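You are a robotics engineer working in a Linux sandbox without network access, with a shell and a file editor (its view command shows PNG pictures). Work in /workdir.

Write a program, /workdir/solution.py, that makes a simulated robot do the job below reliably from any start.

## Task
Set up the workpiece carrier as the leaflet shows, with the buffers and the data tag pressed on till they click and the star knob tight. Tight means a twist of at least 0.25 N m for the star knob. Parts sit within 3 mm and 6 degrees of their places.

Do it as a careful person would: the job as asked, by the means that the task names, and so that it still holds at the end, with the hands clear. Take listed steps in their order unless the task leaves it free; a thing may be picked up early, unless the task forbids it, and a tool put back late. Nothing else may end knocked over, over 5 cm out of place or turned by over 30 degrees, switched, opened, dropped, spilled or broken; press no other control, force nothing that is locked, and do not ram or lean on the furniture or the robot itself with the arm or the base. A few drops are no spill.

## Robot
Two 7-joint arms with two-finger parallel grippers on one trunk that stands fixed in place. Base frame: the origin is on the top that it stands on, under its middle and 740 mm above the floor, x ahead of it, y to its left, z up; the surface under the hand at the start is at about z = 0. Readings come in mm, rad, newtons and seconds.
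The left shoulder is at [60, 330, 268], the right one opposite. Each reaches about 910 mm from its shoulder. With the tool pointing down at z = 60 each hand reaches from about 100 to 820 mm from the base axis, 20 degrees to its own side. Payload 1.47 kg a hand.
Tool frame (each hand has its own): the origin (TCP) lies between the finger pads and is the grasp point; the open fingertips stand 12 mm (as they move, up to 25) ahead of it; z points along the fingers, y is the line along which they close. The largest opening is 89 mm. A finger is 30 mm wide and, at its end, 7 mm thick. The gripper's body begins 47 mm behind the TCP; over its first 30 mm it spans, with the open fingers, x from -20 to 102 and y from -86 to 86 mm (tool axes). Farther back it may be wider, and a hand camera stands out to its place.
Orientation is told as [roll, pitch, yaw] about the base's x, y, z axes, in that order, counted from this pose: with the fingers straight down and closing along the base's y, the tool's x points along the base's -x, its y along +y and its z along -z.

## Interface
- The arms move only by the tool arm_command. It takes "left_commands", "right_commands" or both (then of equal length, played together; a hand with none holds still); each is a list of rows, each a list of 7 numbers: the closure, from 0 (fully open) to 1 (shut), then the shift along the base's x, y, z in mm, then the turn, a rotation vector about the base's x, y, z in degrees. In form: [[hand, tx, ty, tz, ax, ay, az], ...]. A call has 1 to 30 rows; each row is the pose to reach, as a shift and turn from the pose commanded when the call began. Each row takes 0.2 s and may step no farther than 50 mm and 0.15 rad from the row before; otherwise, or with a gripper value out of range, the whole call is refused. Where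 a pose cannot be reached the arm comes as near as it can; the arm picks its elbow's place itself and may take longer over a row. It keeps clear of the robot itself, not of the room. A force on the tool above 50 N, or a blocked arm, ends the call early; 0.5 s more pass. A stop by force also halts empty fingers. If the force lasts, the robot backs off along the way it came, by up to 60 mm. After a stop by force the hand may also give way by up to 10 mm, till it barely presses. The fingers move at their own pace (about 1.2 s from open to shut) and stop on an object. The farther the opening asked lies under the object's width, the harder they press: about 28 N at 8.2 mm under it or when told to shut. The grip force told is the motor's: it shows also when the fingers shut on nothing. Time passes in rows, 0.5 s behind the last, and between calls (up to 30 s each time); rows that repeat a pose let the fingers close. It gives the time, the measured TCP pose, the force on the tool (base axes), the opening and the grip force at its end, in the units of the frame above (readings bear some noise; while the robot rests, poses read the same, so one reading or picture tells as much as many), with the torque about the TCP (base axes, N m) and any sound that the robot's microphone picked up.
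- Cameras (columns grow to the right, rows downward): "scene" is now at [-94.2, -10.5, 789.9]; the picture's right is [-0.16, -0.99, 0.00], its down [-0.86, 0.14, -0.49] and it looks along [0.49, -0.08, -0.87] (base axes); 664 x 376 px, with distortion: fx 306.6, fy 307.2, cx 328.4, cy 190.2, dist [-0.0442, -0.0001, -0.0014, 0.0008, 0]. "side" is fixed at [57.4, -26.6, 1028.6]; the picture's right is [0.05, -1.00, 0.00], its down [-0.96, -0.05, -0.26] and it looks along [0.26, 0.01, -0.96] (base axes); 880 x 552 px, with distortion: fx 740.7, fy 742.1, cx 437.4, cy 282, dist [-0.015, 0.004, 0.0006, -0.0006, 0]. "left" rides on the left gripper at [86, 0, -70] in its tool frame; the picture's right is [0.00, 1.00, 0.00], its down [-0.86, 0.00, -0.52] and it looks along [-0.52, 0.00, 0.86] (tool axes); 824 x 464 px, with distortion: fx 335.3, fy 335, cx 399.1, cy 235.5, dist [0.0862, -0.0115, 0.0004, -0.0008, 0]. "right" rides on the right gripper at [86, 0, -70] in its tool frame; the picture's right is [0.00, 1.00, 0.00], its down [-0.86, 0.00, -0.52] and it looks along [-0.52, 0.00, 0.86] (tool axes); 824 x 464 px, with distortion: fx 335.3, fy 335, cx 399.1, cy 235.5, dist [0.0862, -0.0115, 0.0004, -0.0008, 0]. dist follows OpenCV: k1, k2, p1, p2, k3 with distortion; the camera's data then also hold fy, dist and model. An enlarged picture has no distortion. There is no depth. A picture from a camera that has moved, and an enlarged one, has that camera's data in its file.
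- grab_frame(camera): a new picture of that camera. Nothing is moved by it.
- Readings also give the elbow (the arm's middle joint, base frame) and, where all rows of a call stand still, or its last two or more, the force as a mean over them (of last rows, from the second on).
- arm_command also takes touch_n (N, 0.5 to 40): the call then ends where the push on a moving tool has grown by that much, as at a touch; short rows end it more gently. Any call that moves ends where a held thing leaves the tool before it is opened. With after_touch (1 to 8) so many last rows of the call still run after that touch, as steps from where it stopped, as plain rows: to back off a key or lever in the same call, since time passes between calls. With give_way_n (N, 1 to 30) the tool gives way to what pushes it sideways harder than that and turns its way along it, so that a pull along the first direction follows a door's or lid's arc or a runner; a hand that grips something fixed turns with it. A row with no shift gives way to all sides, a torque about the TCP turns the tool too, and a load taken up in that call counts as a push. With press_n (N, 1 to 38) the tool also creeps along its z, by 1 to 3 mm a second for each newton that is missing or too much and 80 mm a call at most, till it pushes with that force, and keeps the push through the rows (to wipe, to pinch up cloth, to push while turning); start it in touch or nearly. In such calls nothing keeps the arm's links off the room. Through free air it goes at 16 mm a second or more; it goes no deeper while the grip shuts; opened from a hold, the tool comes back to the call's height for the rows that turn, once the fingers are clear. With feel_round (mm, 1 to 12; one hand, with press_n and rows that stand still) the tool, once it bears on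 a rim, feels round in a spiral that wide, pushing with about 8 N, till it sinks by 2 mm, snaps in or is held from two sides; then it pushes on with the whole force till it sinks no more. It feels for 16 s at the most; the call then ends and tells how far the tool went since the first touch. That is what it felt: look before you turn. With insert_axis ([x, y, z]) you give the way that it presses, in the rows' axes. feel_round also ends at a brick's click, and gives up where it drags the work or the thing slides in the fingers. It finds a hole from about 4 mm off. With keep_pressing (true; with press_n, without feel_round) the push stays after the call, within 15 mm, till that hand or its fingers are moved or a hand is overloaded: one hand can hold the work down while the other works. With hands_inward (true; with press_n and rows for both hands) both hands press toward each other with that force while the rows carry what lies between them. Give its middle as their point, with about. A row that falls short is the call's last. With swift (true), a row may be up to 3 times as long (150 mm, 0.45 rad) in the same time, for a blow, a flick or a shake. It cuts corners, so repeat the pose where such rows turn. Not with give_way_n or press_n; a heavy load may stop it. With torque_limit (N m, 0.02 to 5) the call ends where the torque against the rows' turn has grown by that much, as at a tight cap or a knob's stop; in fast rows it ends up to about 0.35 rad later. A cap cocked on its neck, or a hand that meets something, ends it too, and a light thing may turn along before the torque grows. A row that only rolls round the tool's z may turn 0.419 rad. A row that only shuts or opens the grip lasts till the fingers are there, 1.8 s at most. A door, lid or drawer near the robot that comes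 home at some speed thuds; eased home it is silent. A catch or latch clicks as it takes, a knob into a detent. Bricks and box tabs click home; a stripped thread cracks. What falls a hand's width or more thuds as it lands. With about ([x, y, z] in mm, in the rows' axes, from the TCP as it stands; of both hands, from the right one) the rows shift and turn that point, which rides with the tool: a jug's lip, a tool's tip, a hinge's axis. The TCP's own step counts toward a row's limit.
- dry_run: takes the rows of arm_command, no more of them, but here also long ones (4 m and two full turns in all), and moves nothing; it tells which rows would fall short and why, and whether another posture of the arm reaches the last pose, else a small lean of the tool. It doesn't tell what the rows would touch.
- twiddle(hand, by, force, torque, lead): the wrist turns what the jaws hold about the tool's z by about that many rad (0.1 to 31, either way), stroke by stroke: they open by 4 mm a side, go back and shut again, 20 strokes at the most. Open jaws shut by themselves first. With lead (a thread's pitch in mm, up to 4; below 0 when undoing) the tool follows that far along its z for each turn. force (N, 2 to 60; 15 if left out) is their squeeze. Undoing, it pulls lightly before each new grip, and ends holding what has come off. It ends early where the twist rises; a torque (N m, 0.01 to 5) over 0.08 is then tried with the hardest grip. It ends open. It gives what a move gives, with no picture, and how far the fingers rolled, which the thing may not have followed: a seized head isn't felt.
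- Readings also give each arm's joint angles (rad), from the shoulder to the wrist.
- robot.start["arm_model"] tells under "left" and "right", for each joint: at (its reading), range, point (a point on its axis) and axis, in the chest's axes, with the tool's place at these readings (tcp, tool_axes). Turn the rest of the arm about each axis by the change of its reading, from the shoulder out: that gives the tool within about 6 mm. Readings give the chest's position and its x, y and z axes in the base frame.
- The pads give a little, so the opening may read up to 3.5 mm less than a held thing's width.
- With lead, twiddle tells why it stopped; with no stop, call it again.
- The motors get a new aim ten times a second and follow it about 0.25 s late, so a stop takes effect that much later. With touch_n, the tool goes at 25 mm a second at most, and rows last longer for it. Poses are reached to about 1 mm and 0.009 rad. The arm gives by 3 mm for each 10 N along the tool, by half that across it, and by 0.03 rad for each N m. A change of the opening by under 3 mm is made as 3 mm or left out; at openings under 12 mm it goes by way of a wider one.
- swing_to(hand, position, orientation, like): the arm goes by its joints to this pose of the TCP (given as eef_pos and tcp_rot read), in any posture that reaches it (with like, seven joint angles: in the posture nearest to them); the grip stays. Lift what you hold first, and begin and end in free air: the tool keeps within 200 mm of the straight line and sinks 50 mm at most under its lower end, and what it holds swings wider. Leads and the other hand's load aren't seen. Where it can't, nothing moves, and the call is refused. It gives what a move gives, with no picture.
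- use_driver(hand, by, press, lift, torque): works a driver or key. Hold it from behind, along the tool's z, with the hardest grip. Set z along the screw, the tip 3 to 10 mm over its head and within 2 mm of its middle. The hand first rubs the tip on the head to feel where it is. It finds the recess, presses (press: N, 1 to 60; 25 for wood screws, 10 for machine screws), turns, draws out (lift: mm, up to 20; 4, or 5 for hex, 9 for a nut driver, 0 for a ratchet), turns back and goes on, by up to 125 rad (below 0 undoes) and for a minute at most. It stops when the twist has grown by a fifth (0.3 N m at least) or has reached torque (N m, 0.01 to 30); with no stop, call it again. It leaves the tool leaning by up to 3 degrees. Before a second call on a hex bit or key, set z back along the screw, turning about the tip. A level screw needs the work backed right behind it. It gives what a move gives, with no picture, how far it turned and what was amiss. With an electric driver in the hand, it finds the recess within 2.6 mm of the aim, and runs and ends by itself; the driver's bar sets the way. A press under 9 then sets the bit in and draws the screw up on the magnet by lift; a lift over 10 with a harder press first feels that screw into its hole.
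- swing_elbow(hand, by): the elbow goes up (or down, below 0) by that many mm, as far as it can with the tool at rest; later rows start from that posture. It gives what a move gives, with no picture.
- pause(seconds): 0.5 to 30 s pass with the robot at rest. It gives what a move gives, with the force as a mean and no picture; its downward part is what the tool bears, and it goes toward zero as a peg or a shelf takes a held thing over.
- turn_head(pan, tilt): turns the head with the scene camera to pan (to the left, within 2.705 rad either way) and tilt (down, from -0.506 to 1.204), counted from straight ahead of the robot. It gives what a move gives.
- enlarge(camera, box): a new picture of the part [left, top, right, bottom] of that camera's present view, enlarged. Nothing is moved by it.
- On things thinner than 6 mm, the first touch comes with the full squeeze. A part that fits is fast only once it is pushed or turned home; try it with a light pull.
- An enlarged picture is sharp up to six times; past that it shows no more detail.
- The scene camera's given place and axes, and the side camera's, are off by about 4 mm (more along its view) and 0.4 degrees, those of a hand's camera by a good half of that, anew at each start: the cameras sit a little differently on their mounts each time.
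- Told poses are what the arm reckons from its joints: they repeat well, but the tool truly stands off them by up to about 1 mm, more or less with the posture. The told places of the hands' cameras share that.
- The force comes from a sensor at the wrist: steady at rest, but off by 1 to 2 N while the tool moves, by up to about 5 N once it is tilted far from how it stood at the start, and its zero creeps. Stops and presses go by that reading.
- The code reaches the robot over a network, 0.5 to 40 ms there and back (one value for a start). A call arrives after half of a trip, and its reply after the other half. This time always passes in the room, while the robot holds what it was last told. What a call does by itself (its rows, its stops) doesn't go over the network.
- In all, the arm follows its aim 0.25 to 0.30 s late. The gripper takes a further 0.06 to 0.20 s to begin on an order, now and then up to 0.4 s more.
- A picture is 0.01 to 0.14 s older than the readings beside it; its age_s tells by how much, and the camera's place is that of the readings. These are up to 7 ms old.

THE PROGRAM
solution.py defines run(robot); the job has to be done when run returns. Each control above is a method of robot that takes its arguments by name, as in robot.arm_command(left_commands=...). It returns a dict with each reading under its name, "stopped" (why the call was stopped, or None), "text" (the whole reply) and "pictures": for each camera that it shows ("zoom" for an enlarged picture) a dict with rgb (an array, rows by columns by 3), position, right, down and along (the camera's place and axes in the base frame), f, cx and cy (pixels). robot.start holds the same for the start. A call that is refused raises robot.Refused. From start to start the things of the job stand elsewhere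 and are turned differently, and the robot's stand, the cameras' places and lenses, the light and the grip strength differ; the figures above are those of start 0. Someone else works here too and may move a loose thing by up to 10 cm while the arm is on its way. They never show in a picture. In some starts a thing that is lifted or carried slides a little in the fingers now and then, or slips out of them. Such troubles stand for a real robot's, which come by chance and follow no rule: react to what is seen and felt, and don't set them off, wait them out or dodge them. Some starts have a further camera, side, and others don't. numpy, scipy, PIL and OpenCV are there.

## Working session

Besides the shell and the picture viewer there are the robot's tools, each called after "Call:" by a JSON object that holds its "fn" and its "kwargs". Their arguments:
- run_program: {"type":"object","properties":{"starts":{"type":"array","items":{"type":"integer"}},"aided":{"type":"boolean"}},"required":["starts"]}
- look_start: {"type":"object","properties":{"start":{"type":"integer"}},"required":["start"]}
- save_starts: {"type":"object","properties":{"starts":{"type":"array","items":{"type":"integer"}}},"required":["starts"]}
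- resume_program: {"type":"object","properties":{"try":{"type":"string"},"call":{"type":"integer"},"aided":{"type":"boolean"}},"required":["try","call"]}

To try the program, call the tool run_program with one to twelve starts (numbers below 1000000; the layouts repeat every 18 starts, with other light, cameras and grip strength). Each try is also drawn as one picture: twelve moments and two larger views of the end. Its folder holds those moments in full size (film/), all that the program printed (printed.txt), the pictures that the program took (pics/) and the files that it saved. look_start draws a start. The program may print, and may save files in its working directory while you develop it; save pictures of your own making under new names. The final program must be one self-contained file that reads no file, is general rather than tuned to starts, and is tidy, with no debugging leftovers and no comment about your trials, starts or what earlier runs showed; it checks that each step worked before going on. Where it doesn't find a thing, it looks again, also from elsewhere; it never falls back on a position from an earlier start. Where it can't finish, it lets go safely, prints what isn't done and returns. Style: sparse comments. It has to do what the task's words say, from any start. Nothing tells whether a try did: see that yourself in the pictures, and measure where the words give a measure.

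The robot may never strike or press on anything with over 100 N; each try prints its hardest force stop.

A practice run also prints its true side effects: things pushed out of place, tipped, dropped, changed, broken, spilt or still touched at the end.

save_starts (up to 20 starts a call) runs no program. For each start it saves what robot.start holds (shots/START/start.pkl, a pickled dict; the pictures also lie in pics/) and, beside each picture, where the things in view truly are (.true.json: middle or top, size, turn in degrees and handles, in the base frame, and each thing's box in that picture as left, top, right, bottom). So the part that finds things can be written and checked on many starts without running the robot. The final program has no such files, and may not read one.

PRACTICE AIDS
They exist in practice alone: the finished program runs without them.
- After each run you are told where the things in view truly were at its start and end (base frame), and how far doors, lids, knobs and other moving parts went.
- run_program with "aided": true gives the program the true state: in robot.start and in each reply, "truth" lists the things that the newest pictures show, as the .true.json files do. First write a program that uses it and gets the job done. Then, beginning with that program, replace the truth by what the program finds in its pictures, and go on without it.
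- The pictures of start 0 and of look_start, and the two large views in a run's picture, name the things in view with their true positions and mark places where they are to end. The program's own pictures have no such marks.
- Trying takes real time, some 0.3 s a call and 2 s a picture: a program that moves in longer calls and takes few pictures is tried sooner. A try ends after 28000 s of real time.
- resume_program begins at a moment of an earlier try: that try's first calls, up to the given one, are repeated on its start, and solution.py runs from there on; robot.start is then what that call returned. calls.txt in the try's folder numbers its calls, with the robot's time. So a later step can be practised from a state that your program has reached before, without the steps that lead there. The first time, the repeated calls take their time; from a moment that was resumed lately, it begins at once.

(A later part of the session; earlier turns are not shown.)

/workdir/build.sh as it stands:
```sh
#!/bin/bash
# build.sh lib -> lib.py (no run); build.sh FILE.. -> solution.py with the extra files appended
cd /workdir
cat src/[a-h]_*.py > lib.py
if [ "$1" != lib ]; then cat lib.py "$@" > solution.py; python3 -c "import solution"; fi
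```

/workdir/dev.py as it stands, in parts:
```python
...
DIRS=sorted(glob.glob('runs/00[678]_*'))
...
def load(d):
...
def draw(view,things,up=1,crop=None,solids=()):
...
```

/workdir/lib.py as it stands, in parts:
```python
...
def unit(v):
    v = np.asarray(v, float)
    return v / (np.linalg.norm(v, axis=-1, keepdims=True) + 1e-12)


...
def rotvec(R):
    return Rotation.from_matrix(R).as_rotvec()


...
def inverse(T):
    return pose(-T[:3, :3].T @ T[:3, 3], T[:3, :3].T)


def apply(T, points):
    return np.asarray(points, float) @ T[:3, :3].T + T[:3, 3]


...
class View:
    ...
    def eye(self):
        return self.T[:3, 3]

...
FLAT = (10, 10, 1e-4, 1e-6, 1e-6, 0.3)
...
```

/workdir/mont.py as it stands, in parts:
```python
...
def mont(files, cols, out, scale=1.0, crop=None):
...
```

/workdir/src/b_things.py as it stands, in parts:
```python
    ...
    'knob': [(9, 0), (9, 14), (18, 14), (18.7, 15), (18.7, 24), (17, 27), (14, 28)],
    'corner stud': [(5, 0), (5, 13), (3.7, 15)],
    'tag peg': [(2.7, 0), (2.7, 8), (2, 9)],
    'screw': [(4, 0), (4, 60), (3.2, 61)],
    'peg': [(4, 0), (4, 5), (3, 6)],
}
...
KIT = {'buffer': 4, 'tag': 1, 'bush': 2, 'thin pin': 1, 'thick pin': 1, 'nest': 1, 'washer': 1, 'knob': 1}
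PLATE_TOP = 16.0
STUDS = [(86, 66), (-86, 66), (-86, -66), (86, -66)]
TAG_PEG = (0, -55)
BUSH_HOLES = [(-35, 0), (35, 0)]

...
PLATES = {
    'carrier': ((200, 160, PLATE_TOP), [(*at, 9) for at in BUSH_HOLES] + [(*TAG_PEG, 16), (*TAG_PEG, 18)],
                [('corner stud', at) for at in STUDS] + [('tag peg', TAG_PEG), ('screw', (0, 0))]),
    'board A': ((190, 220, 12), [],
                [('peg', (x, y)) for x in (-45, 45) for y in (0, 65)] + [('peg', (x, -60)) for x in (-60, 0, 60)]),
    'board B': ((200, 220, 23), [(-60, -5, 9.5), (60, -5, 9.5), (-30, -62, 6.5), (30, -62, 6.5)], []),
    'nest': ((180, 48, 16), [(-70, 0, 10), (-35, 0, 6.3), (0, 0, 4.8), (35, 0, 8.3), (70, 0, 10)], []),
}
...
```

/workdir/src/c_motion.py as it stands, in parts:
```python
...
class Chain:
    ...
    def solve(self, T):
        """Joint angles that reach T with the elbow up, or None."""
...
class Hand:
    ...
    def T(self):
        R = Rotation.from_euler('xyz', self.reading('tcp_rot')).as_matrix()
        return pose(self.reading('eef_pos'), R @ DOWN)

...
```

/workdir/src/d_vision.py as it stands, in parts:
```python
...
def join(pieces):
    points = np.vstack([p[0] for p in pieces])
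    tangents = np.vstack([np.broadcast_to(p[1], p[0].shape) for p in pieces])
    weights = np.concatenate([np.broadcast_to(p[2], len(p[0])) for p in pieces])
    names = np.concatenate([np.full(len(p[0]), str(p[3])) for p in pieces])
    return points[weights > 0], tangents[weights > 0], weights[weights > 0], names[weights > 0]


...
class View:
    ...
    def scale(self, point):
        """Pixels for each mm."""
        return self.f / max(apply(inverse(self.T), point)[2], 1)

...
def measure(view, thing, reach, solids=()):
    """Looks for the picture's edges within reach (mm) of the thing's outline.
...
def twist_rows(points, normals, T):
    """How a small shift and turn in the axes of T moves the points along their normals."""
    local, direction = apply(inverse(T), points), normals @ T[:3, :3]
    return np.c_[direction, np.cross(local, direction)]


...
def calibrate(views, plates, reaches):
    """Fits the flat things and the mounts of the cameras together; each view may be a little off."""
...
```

```bash
cd /workdir && cat src/x_collect.py dev.py mont.py t1.py
```

```text
import json, time
NAMES={'carrier plate':'carrier','buffer board':'board A','pin board':'board B','nest plate':'nest','leaflet':'leaflet','corner buffer':'buffer','data tag':'tag','brass bush':'bush','thin locating pin':'thin pin','thick locating pin':'thick pin','thick washer':'washer','star knob':'knob'}
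class Cell:
    def __init__(s,robot):
        s.robot=robot; s.reply=robot.start; s.things=[]; s.truth={}
        s.left,s.right=Hand(s,'left'),Hand(s,'right'); s.log=[]; s.n=0; s.note(robot.start)
    def note(s,r):
        for t in r.get('truth') or []:
            if t['name'] in NAMES: s.truth[(t['name'],tuple(t['centre']))]=t
        s.things=[]
        for t in s.truth.values():
            k=NAMES[t['name']]; R=turn_z(t['yaw']) if k not in PROFILES else np.eye(3)
            T=pose(np.array(t['centre'])-UP*t['size'][2]/2,R)
            if k=='leaflet': T=T@pose([0,-96.5,0])
            s.things.append(Thing(k,T))
    def call(s,name,**k):
        s.reply=getattr(s.robot,name)(**k); return s.reply
    def solids(s): return ROBOT_SOLIDS+[x for t in s.things for x in t.solids()]
    def shot(s,h,box,tag):
        r=s.robot.enlarge(camera=h.name,box=[int(b) for b in box]); s.note(r); p=r['pictures']['zoom']
        cv2.imwrite('d%02d.png'%s.n,p['rgb'][...,::-1])
        s.log.append(dict(n=s.n,hand=h.name,tag=tag,T=h.T.tolist(),gap=h.gap,cam={k:(v.tolist() if hasattr(v,'tolist') else v) for k,v in p.items() if k!='rgb'})); s.n+=1
CAM=pose(LENS,np.array([[0,1,0],[-0.856,0,-0.517],[-0.517,0,0.856]]).T)
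def box_at(h,X,zoom):
    d=apply(inverse(h.T@CAM),X); x,y=d[:2]/d[2]; r2=x*x+y*y; g=1+0.0862*r2-0.0115*r2*r2
    w,hh=412/zoom,232/zoom
    u=np.clip(399+335.3*x*g,w,824-w); v=np.clip(235.5+335*y*g,hh,464-hh)
    return [u-w,v-hh,u+w,v+hh]
def view_pose(eye,X,yaw):
    d=turn_z(-yaw)@(X-eye)
    lean=np.clip(31-np.degrees(np.arctan2(d[0],-d[2]))-8,0,55)
    R=tool(yaw,lean); return pose(eye-R@LENS,R)
def look(cell,h,X,seen,high=260,out=140,yaws=(180,135,225,90,270)):
    opts=[]; solids=cell.solids()
    for az in range(0,360,30):
        if any(abs(wrap(np.radians(az-a)))<1.5 for a in seen): continue
        eye=np.array([*(X+turn_z(az)@[out,0,0])[:2],high])
        for yaw in yaws:
            T=view_pose(eye,X,yaw)
            d=apply(inverse(T@CAM),X)
            if abs(d[1]/d[2])>0.45 or d[1]/d[2]>0.02 or clearance(T,OPEN,solids)<20: continue
            opts.append((h.effort(T),az,T))
    for c,az,T in sorted(opts,key=lambda o:o[0])[:5]:
        if c<1e9 and h.go(T): return az
    return None
def run(robot):
    cell=Cell(robot); t0=time.time()
    for h in (cell.left,cell.right):
        h.move(pose([min(h.T[0,3],400),h.T[1,3],380],h.T[:3,:3]))
    for h in (cell.left,cell.right):
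        h.swing(pose([328,290*h.side,386],tool(180,10)))
    for h in (cell.left,cell.right): cell.shot(h,[100,0,700,338],'A')
    for h in (cell.left,cell.right):
        T=pose([255,135*h.side,390],tool(0,12))
        if not h.go(T): print('B swing'); h.swing(T)
        cell.shot(h,[100,0,700,338],'B'); h.park()
    c=robot.start['pictures']['scene']; L=[t for t in cell.things if t.kind=='leaflet'][0]
    d=apply(L.T,[0,20,60])-c['position']; u=c['cx']+c['f']*(d@c['right'])/(d@c['along']); v=c['cy']+c['f']*(d@c['down'])/(d@c['along'])
    cv2.imwrite('leaf.png',robot.enlarge(camera='scene',box=[int(u-70),int(v-50),int(u+70),int(v+29)])['pictures']['zoom']['rgb'][...,::-1])
    for h in (cell.left,cell.right):
        X=[t for t in cell.things if t.kind=='carrier'][0].T[:3,3]+UP*16
        seen=[]
        for yaws in ((180,),(90*h.side,60*h.side)):
            az=look(cell,h,X,seen,270,80,yaws)
            if az is None: print('no carrier view'); continue
            seen.append(az); cell.shot(h,box_at(h,X,1.2),'carrier')
        parts=[t for t in cell.things if t.kind in PROFILES and (t.kind in('bush','thin pin','thick pin'))==(h.side<0)]
        for t in sorted(parts,key=lambda t:abs(t.centre[1])):
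            seen=[]
            for k in range(2):
                az=look(cell,h,t.centre,seen)
                if az is None: print('no view',t.kind,t.centre); continue
                seen.append(az); cell.shot(h,box_at(h,t.centre,3),[t.kind,t.centre.tolist()])
        h.park()
    json.dump(dict(log=cell.log,truth=list(cell.truth.values())),open('data.json','w'))
    print('real',time.time()-t0)
import json,glob,sys,os,pickle,time
from lib import *
import lib
from mont import mont
np.set_printoptions(precision=2,suppress=True,linewidth=200)
NAMES={'carrier plate':'carrier','buffer board':'board A','pin board':'board B','nest plate':'nest','leaflet':'leaflet','corner buffer':'buffer','data tag':'tag','brass bush':'bush','thin locating pin':'thin pin','thick locating pin':'thick pin','thick washer':'washer','star knob':'knob'}
DIRS=sorted(glob.glob('runs/00[678]_*'))
class H:
    def __init__(s,n): s.name=n; s.mount=np.eye(4); s.side=1 if n=='left' else -1; s.balance=np.ones(3)
def load(d):
    D=json.load(open(d+'/data.json')); hands={n:H(n) for n in ('left','right')}; views=[]
    for e in D['log']:
        p=dict(e['cam']); p['rgb']=cv2.imread(d+'/d%02d.png'%e['n'])[...,::-1]
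        v=View(p,hands[e['hand']],np.array(e['T']),e['gap']); v.tag=e['tag']; v.n=e['n']; views.append(v)
    truth=[]
    for t in D['truth']:
        k=NAMES[t['name']]
        if any(x.kind==k and norm(x.c-t['centre'])<4 for x in truth): continue
        T=pose(np.array(t['centre'])-UP*t['size'][2]/2,turn_z(t['yaw']))
        if k not in PROFILES and k!='nest': T[2,3]=0
        if k=='leaflet': T=T@pose([0,-96.5,0])
        th=Thing(k,T); th.t=t; th.c=np.array(t['centre']); truth.append(th)
    return hands,views,truth
def draw(view,things,up=1,crop=None,solids=()):
    im=cv2.resize(view.rgb.astype(np.uint8)[...,::-1],None,fx=up,fy=up,interpolation=cv2.INTER_CUBIC)
    for t in things:
        pts=(round_outline if t.kind in PROFILES else flat_outline)(t.kind,apply(inverse(t.T),view.eye),1.5)[0]
        pts=apply(t.T,pts); pts=pts[view.sees(pts,solids)]
        for u in (view.project(pts)+0.5)*up-0.5: cv2.circle(im,tuple(np.round(u*16).astype(int)),12,(255,0,255),-1,cv2.LINE_AA,4)
    if crop is not None:
        X,r=crop; u=view.project(X)*up; h=int(r*view.scale(X)*up)
        im=cv2.getRectSubPix(im,(2*h,2*h),tuple(map(float,u)))
    return im
import sys, cv2, numpy as np
def mont(files, cols, out, scale=1.0, crop=None):
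    ims=[]
    for f in files:
        im=cv2.imread(f) if isinstance(f,str) else f
        if im is None: continue
        if crop: im=im[crop[1]:crop[3],crop[0]:crop[2]]
        im=cv2.resize(im,None,fx=scale,fy=scale,interpolation=cv2.INTER_AREA if scale<1 else cv2.INTER_CUBIC)
        if isinstance(f,str): cv2.putText(im,f[-28:],(3,14),0,0.45,(0,255,255),1)
        ims.append(im)
    h=max(i.shape[0] for i in ims); w=max(i.shape[1] for i in ims)
    rows=(len(ims)+cols-1)//cols
    M=np.zeros((rows*h,cols*w,3),np.uint8)
    for k,i in enumerate(ims):
        M[k//cols*h:k//cols*h+i.shape[0],k%cols*w:k%cols*w+i.shape[1]]=i
    cv2.imwrite(out,M)
if __name__=='__main__':
    mont(sys.argv[4:],int(sys.argv[1]),sys.argv[3],float(sys.argv[2]))
from dev import *
hands,views,truth=load(DIRS[3])
T={t.kind:t for t in truth}
vs=[v for v in views if isinstance(v.tag,str)]
t0=time.time()
calibrate(vs,[T['carrier'],T['board A'],T['board B']],[6,4,3,2,1.5,1]); print(time.time()-t0)
for h in hands.values(): print(h.mount[:3,3],np.degrees(rotvec(h.mount[:3,:3])))
for v in vs: print(v.slack[:3,3],np.degrees(rotvec(v.slack[:3,:3])))
mont([draw(vs[4],truth[:0]+[T['carrier']],2)[100:860,350:1300],draw(vs[5],[T['carrier']],2)[100:860,350:1300],draw(vs[0],[T['board A'],T['leaflet']],2)[0:760,650:1600],draw(vs[1],[T['board B'],T['nest'],T['leaflet']],2)[0:760,200:1150]],2,'v/a.png')
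```

```bash
cd /workdir && python3 -c "
from dev import *
d=DIRS[3]
mont([d+'/d%02d.png'%k for k in range(6)],2,'v/a.png',1.0)
D=json.load(open(d+'/data.json'))
for t in D['truth'][:30]: print(t)
print([(e['n'],e['hand'],e['tag']) for e in D['log']])
"
```

```text
{'name': 'carrier plate', 'centre': [340.0, -18.0, 39.0], 'size': [200.0, 160.0, 77.0], 'yaw': 161.0, 'tilt': 0, 'foot_top_z': [0.0, 77.0]}
{'name': 'brass bush', 'centre': [308.0, -399.0, 12.0], 'size': [28.0, 28.0, 23.0], 'yaw': 81.0, 'tilt': 0, 'foot_top_z': [0.0, 23.0]}
{'name': 'thin locating pin', 'centre': [197.0, -316.0, 27.0], 'size': [22.0, 22.0, 54.0], 'yaw': 140.0, 'tilt': 0, 'foot_top_z': [0.0, 54.0]}
{'name': 'brass bush', 'centre': [445.0, -313.0, 12.0], 'size': [28.0, 28.0, 23.0], 'yaw': -7.0, 'tilt': 0, 'foot_top_z': [0.0, 23.0]}
{'name': 'thick locating pin', 'centre': [309.0, -173.0, 27.0], 'size': [22.0, 22.0, 54.0], 'yaw': -99.0, 'tilt': 0, 'foot_top_z': [0.0, 54.0]}
{'name': 'nest plate', 'centre': [385.0, -285.0, 38.0], 'size': [180.0, 48.0, 16.0], 'yaw': -90.0, 'tilt': 0, 'foot_top_z': [30.0, 46.0]}
{'name': 'thick washer', 'centre': [275.0, 258.0, 16.0], 'size': [32.0, 32.0, 8.0], 'yaw': -98.0, 'tilt': 0, 'foot_top_z': [12.0, 20.0]}
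{'name': 'corner buffer', 'centre': [419.0, 328.0, 22.0], 'size': [38.0, 38.0, 20.0], 'yaw': 99.0, 'tilt': 0, 'foot_top_z': [12.0, 32.0]}
{'name': 'corner buffer', 'centre': [441.0, 161.0, 19.0], 'size': [38.0, 38.0, 20.0], 'yaw': -109.0, 'tilt': 36, 'foot_top_z': [-3.0, 40.0]}
{'name': 'corner buffer', 'centre': [341.0, 295.0, 22.0], 'size': [38.0, 38.0, 20.0], 'yaw': 82.0, 'tilt': 0, 'foot_top_z': [12.0, 32.0]}
{'name': 'corner buffer', 'centre': [329.0, 173.0, 22.0], 'size': [38.0, 38.0, 20.0], 'yaw': -52.0, 'tilt': 0, 'foot_top_z': [12.0, 32.0]}
{'name': 'star knob', 'centre': [260.0, 175.0, 26.0], 'size': [41.0, 41.0, 28.0], 'yaw': 174.0, 'tilt': 0, 'foot_top_z': [12.0, 40.0]}
{'name': 'data tag', 'centre': [283.0, 318.0, 19.0], 'size': [30.0, 30.0, 13.0], 'yaw': 82.0, 'tilt': 0, 'foot_top_z': [12.0, 25.0]}
{'name': 'leaflet', 'centre': [577.0, -40.0, 133.0], 'size': [420.0, 193.0, 265.0], 'yaw': -91.0, 'tilt': 0, 'foot_top_z': [0.0, 265.0]}
{'name': 'pin board', 'centre': [320.0, -285.0, 15.0], 'size': [200.0, 220.0, 30.0], 'yaw': -90.0, 'tilt': 0, 'foot_top_z': [0.0, 30.0]}
{'name': 'buffer board', 'centre': [335.0, 250.0, 9.0], 'size': [190.0, 220.0, 18.0], 'yaw': -98.0, 'tilt': 0, 'foot_top_z': [0.0, 18.0]}
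[(0, 'left', 'A'), (1, 'right', 'A'), (2, 'left', 'B'), (3, 'right', 'B'), (4, 'left', 'carrier'), (5, 'left', 'carrier'), (6, 'left', ['buffer', [441.0, 161.0, 19.0]]), (7, 'left', ['buffer', [441.0, 161.0, 19.0]]), (8, 'left', ['buffer', [329.0, 173.0, 22.0]]), (9, 'left', ['buffer', [329.0, 173.0, 22.0]]), (10, 'left', ['knob', [260.0, 175.0, 26.0]]), (11, 'left', ['knob', [260.0, 175.0, 26.0]]), (12, 'left', ['washer', [275.0, 258.0, 16.0]]), (13, 'left', ['washer', [275.0, 258.0, 16.0]]), (14, 'left', ['buffer', [341.0, 295.0, 22.0]]), (15, 'left', ['buffer', [341.0, 295.0, 22.0]]), (16, 'left', ['tag', [283.0, 318.0, 19.0]]), (17, 'left', ['tag', [283.0, 318.0, 19.0]]), (18, 'left', ['buffer', [419.0, 328.0, 22.0]]), (19, 'left', ['buffer', [419.0, 328.0, 22.0]]), (20, 'right', 'carrier'), (21, 'right', 'carrier'), (22, 'right', ['thick pin', [309.0, -173.0, 27.0]]), (23, 'right', ['thick pin', [309.0, -173.0, 27.0]]), (24, 'right', ['bush', [445.0, -313.0, 12.0]]), (25, 'right', ['bush', [445.0, -313.0, 12.0]]), (26, 'right', ['thin pin', [197.0, -316.0, 27.0]]), (27, 'right', ['thin pin', [197.0, -316.0, 27.0]]), (28, 'right', ['bush', [308.0, -399.0, 12.0]]), (29, 'right', ['bush', [308.0, -399.0, 12.0]])]
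```

View /workdir/v/a.png

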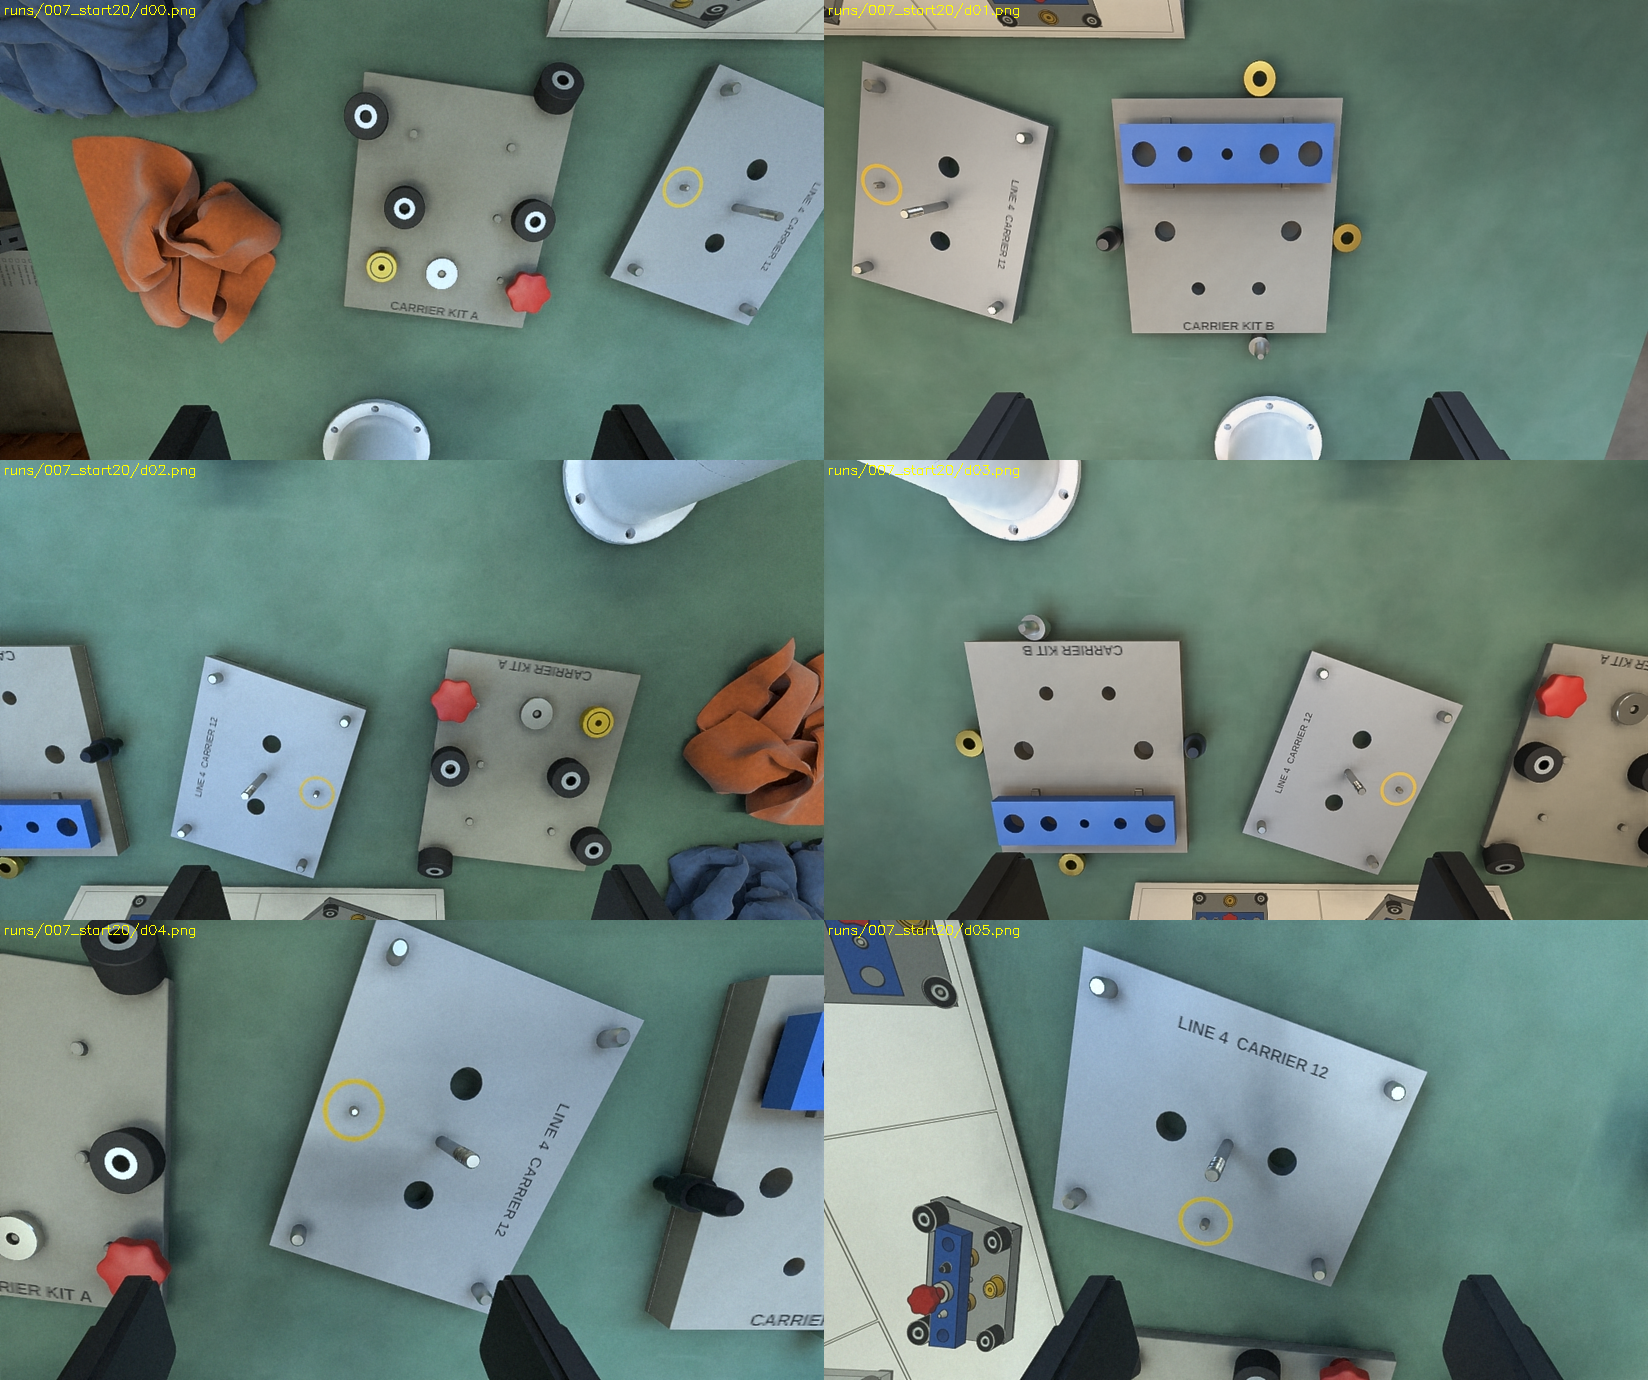

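```bash
cd /workdir && cat > fitdims.py <<'EOF'
from dev import *
import ast,collections
from multiprocessing import Pool
def feats(plate,points,normals,names):
    L=apply(inverse(plate.T),points); N=normals@plate.T[:3,:3]; k=plate.kind
    size,circles,posts=PLATES[k]; out=[]
    for p,n,name in zip(L,N,names):
        nm=eval(name,{'np':np}); f={(k,'top'):n[2]}
        if nm[0] in('side','foot'):
            f[(k,'half',nm[1]%2)]=n[1]*np.sign(p[1]) if nm[1]%2==0 else n[0]*np.sign(p[0])
            if nm[0]=='foot': f={kk:v for kk,v in f.items() if kk[1]!='top'}; f[(k,'foot')]=n[2]
        elif nm[0]=='circle':
            x,y,r=circles[nm[1]]; f[(k,'circle',nm[1],'x')]=n[0]; f[(k,'circle',nm[1],'y')]=n[1]; f[(k,'circle',nm[1],'r')]=n[:2]@unit(p[:2]-[x,y])
        else:
            post,at=posts[nm[1]]; sub=eval(str(nm[2])); f[(k,'post',nm[1],'x')]=n[0]; f[(k,'post',nm[1],'y')]=n[1]
            f[(post,sub[0],sub[1],'r')]=n[:2]@unit(p[:2]-at)
            if sub[0]=='ring' and sub[1]>0: f[(post,'ring',sub[1],'z')]=n[2]
        out.append(f)
    return out
def one(d):
    hands,views,truth=load(d); T={t.kind:t for t in truth}
    vs=[v for v in views if isinstance(v.tag,str)]
    plates=[T['carrier'],T['board A'],T['board B'],T['nest']]
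    T['nest'].T[2,3]=30
    calibrate(vs,plates,[6,4,3,2,1.5,1])
    hl=list({v.hand:0 for v in vs})
    spread=np.concatenate([FLAT]*len(plates)+[(2,2,2,0.005,0.005,0.005)]*len(hl)+[(0.4,0.4,0.4,0.001,0.001,0.001)]*len(vs))
    A=[];F=[];b=[];w=[]
    for (i,plate),(k,view) in itertools.product(enumerate(plates),enumerate(vs)):
        found=measure(view,plate,REACH)
        if not found: continue
        points,normals,offsets,weights,strengths,names=found
        block=np.zeros((len(points),len(spread)//6,6))
        block[:,i]=twist_rows(points,normals,plate.T)
        block[:,len(plates)+hl.index(view.hand)]=block[:,k-len(vs)]=-twist_rows(points,normals,view.T)
        tol=max(0.3*REACH,0.6/view.scale(plate.centre))
        A.append(block.reshape(len(points),-1)); F+=feats(plate,points,normals,names); b.append(offsets); w.append(0.2*weights*strengths/tol**2/(1+(offsets/tol/2)**2)**2)
    sofar=np.r_[np.zeros(6*len(plates)),np.ravel([np.r_[X[:3,3],rotvec(X[:3,:3])] for X in [h.mount for h in hl]+[v.slack for v in vs]])]
    return np.vstack(A),F,np.concatenate(b),np.concatenate(w),spread,sofar,[np.r_[h.mount[:3,3],np.degrees(rotvec(h.mount[:3,:3]))] for h in hl]
REACH=float(sys.argv[1])
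if __name__=='__main__':
    res=Pool(2).map(one,DIRS)
    keys=sorted({k for r in res for f in r[1] for k in f},key=str); idx={k:i for i,k in enumerate(keys)}
    Hh=np.eye(len(keys))/3**2; g=np.zeros(len(keys))
    for A,F,b,w,spread,sofar,m in res:
        B=np.zeros((len(b),len(keys)))
        for i,f in enumerate(F):
            for k,v in f.items(): B[i,idx[k]]=v
        Haa=A.T@(A*w[:,None])+np.diag(1/spread**2); ga=A.T@(w*b)-sofar/spread**2
        Hab=A.T@(B*w[:,None]); S=np.linalg.solve(Haa,np.c_[Hab,ga])
        Hh+=B.T@(B*w[:,None])-Hab.T@S[:,:-1]; g+=B.T@(w*b)-Hab.T@S[:,-1]
    x=np.linalg.solve(Hh,g); sd=np.sqrt(np.diag(np.linalg.inv(Hh)))
    line=''
    for k,v,s in zip(keys,x,sd): line+='%s %+.2f(%.2f); '%(' '.join(map(str,k)),v,s)
    print(line)
    M=np.array([m for r in res for m in r[6]]); print('mount mean',M.mean(0),'sd',M.std(0))
EOF
python3 - <<'EOF'
import re
s=open('/workdir/src/b_things.py').read()
s=s.replace("PLATE_TOP = 16.0","PLATE_TOP = 19.0").replace("[(86, 66), (-86, 66), (-86, -66), (86, -66)]","[(85, 65), (-85, 65), (-85, -65), (85, -65)]").replace("TAG_PEG = (0, -55)","TAG_PEG = (0, -57)").replace("(*at, 9)","(*at, 9.4)").replace("(*TAG_PEG, 16), (*TAG_PEG, 18)","(*TAG_PEG, 17), (*TAG_PEG, 19.5)").replace("[(4, 0), (4, 60), (3.2, 61)]","[(4, 0), (4, 57), (3.2, 58)]")
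open('/workdir/src/b_things.py','w').write(s)
EOF
./build.sh lib; export OMP_NUM_THREADS=1; time python3 fitdims.py 2
```

```text
board A half 0 -0.33(0.05); board A half 1 -0.28(0.04); board A post 0 x +0.22(0.15); board A post 0 y +0.30(0.15); board A post 1 x +0.22(0.15); board A post 1 y +0.20(0.15); board A post 2 x -0.00(0.11); board A post 2 y +0.21(0.09); board A post 3 x -0.03(0.12); board A post 3 y +0.17(0.10); board A post 4 x +0.11(0.20); board A post 4 y +0.05(0.22); board A post 5 x -0.20(0.12); board A post 5 y +0.11(0.11); board A post 6 x -0.36(0.12); board A post 6 y +0.07(0.10); board A top +0.56(0.33); board B circle 0 r +0.03(0.04); board B circle 0 x +0.05(0.06); board B circle 0 y +0.02(0.06); board B circle 1 r -0.01(0.07); board B circle 1 x -0.14(0.10); board B circle 1 y +0.14(0.11); board B circle 2 r -0.02(0.04); board B circle 2 x -0.03(0.07); board B circle 2 y +0.09(0.07); board B circle 3 r -0.09(0.05); board B circle 3 x -0.08(0.09); board B circle 3 y +0.08(0.08); board B half 0 -0.06(0.04); board B half 1 -0.03(0.04); board B top +1.66(0.33); carrier circle 0 r -0.27(0.03); carrier circle 0 x -0.94(0.05); carrier circle 0 y -0.01(0.04); carrier circle 1 r -0.28(0.03); carrier circle 1 x +0.96(0.05); carrier circle 1 y -0.02(0.04); carrier circle 2 r +0.21(0.04); carrier circle 2 x -0.06(0.06); carrier circle 2 y +1.10(0.05); carrier circle 3 r -0.85(0.02); carrier circle 3 x -0.00(0.04); carrier circle 3 y -0.08(0.04); carrier half 0 -0.11(0.03); carrier half 1 -0.08(0.03); carrier post 0 x -0.62(0.05); carrier post 0 y -0.63(0.05); carrier post 1 x +0.60(0.06); carrier post 1 y -0.60(0.05); carrier post 2 x +0.63(0.05); carrier post 2 y +0.61(0.05); carrier post 3 x -0.60(0.06); carrier post 3 y +0.60(0.05); carrier post 4 x +0.01(0.05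); carrier post 4 y +0.00(0.05); carrier post 5 x +0.01(0.03); carrier post 5 y -0.01(0.03); carrier top +1.55(0.33); corner stud limb 0 r -0.07(0.02); corner stud limb 1 r -0.06(0.13); corner stud ring 0 r -0.06(0.03); corner stud ring 1 r -0.31(0.06); corner stud ring 1 z +0.01(0.20); corner stud ring 2 r -0.05(0.03); corner stud ring 2 z +0.18(0.10); nest circle 0 r +0.03(0.04); nest circle 0 x -0.88(0.09); nest circle 0 y -0.00(0.06); nest circle 1 r -0.32(0.05); nest circle 1 x -0.89(0.10); nest circle 1 y +0.01(0.08); nest circle 2 r -0.51(0.07); nest circle 2 x +0.03(0.12); nest circle 2 y +0.02(0.10); nest circle 3 r -0.44(0.07); nest circle 3 x +0.98(0.14); nest circle 3 y +0.02(0.09); nest circle 4 r -0.09(0.07); nest circle 4 x +0.93(0.13); nest circle 4 y +0.02(0.10); nest foot +1.34(0.34); nest half 0 +0.09(0.03); nest half 1 +0.13(0.07); nest top +0.99(0.33); peg limb 0 r -0.22(0.05); peg ring 0 r -0.36(0.05); peg ring 1 r -0.25(0.10); peg ring 1 z +0.01(0.29); peg ring 2 r -0.05(2.15); peg ring 2 z -0.12(1.96); screw limb 0 r -0.16(0.02); screw ring 0 r -0.44(0.06); screw ring 1 r -0.16(0.13); screw ring 1 z -1.13(0.37); screw ring 2 r -0.37(1.97); screw ring 2 z -0.49(2.26); tag peg limb 0 r +0.29(0.05); tag peg ring 0 r +0.06(0.06); tag peg ring 1 r +0.12(0.14); tag peg ring 1 z -1.00(0.47); tag peg ring 2 r -0.46(0.09); tag peg ring 2 z +0.45(0.29); 
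mount mean [ 0.23 -0.17  1.25 -0.04 -0.05 -0.03] sd [1.25 1.32 2.77 0.17 0.14 0.16]
real	0m36.343s
user	0m58.716s
sys	0m6.489s
```

```bash
cd /workdir && python3 - <<'EOF'
s=open('/workdir/src/b_things.py').read()
s=s.replace("PLATE_TOP = 19.0","PLATE_TOP = 20.0").replace("[(85, 65), (-85, 65), (-85, -65), (85, -65)]","[(84.3, 64.3), (-84.3, 64.3), (-84.3, -64.3), (84.3, -64.3)]").replace("(*at, 9.4)","(*at, 9.1)").replace("(*TAG_PEG, 17), (*TAG_PEG, 19.5)","(*TAG_PEG, 15.5), (*TAG_PEG, 18.5)").replace("[(4, 0), (4, 57), (3.2, 58)]","[(3.9, 0), (3.9, 55.5), (2.8, 57)]")
s=s.replace("[(-35, 0), (35, 0)]","[(-36, 0), (36, 0)]").replace("(200, 220, 23)","(200, 220, 24)").replace("[(-70, 0, 10), (-35, 0, 6.3), (0, 0, 4.8), (35, 0, 8.3), (70, 0, 10)]","[(-71, 0, 10), (-36, 0, 6.0), (0, 0, 4.3), (36, 0, 7.9), (71, 0, 10)]")
s=s.replace("[(2.7, 0), (2.7, 8), (2, 9)]","[(3, 0), (3, 7), (1.6, 9)]").replace("[(5, 0), (5, 13), (3.7, 15)]","[(4.9, 0), (4.9, 13), (3.7, 15)]").replace("[(4, 0), (4, 5), (3, 6)]","[(3.8, 0), (3.8, 5), (3, 6)]")
open('/workdir/src/b_things.py','w').write(s)
EOF
./build.sh lib; export OMP_NUM_THREADS=1; time python3 fitdims.py 1.2 | tr ';' '\n' | grep -v "board . \(post\|circle\)" | tr '\n' ';'
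python3 -c "
from dev import *
hands,views,truth=load(DIRS[3])
T={t.kind:t for t in truth}
vs=[v for v in views if isinstance(v.tag,str)]
calibrate(vs,[T['carrier'],T['board A'],T['board B']],[6,4,3,2,1.5,1])
ims=[]
C=T['carrier']
for v in vs[4:8]:
  for at in ([84,64,27],[0,-57,24],[0,0,55],[36,0,20]):
    ims.append(cv2.resize(draw(v,[C],8,(apply(C.T,at),26)),(400,400)))
mont(ims,4,'v/a.png')
"
```

```text
board A half 0 -0.34(0.04); board A half 1 -0.30(0.04); board A top +0.43(0.33); board B half 0 -0.09(0.04); board B half 1 -0.05(0.04); board B top +0.78(0.33); carrier circle 0 r +0.07(0.02); carrier circle 0 x +0.04(0.03); carrier circle 0 y -0.01(0.03); carrier circle 1 r +0.07(0.02); carrier circle 1 x -0.03(0.03); carrier circle 1 y -0.01(0.03); carrier circle 2 r -0.14(0.01); carrier circle 2 x +0.00(0.02); carrier circle 2 y -0.03(0.03); carrier circle 3 r -0.03(0.01); carrier circle 3 x +0.01(0.02); carrier circle 3 y -0.04(0.02); carrier half 0 -0.19(0.02); carrier half 1 -0.18(0.03); carrier post 0 x -0.27(0.04); carrier post 0 y -0.30(0.03); carrier post 1 x +0.28(0.04); carrier post 1 y -0.27(0.03); carrier post 2 x +0.29(0.04); carrier post 2 y +0.27(0.04); carrier post 3 x -0.28(0.04); carrier post 3 y +0.25(0.03); carrier post 4 x +0.01(0.03); carrier post 4 y -0.00(0.04); carrier post 5 x +0.01(0.02); carrier post 5 y -0.02(0.02); carrier top +0.84(0.32); corner stud limb 0 r +0.11(0.01); corner stud limb 1 r -0.14(0.06); corner stud ring 0 r +0.01(0.02); corner stud ring 1 r +0.21(0.04); corner stud ring 1 z -0.47(0.13); corner stud ring 2 r -0.25(0.02); corner stud ring 2 z +0.11(0.06); nest circle 0 r +0.07(0.03); nest circle 0 x +0.06(0.07); nest circle 0 y -0.02(0.05); nest circle 1 r +0.01(0.04); nest circle 1 x +0.03(0.08); nest circle 1 y -0.00(0.06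); nest circle 2 r -0.01(0.06); nest circle 2 x -0.02(0.09); nest circle 2 y +0.00(0.08); nest circle 3 r +0.04(0.05); nest circle 3 x -0.03(0.08); nest circle 3 y +0.01(0.07); nest circle 4 r -0.02(0.04); nest circle 4 x -0.06(0.08); nest circle 4 y +0.01(0.08); nest foot +1.20(0.34); nest half 0 +0.09(0.02); nest half 1 +0.09(0.05); nest top +0.97(0.33); peg limb 0 r -0.13(0.04); peg ring 0 r -0.18(0.05); peg ring 1 r -0.24(0.10); peg ring 1 z -0.09(0.29); peg ring 2 r -0.37(1.28); peg ring 2 z +0.11(1.33); screw limb 0 r -0.06(0.01); screw limb 1 r +0.20(0.35); screw ring 0 r -0.24(0.04); screw ring 1 r +0.13(0.10); screw ring 1 z -0.70(0.30); screw ring 2 r +0.03(0.04); screw ring 2 z +0.24(0.15); tag peg limb 0 r +0.04(0.04); tag peg limb 1 r -0.44(0.53); tag peg ring 0 r -0.10(0.04); tag peg ring 1 r +0.17(0.08); tag peg ring 1 z -0.66(0.32); tag peg ring 2 r -0.23(0.07); tag peg ring 2 z +0.04(0.23); ;mount mean [ 0.13 -0.05  0.49 -0.07 -0.04 -0.01] sd [1.29 1.33 2.8  0.16 0.14 0.16];
real	0m30.090s
user	0m54.664s
sys	0m2.981s
```

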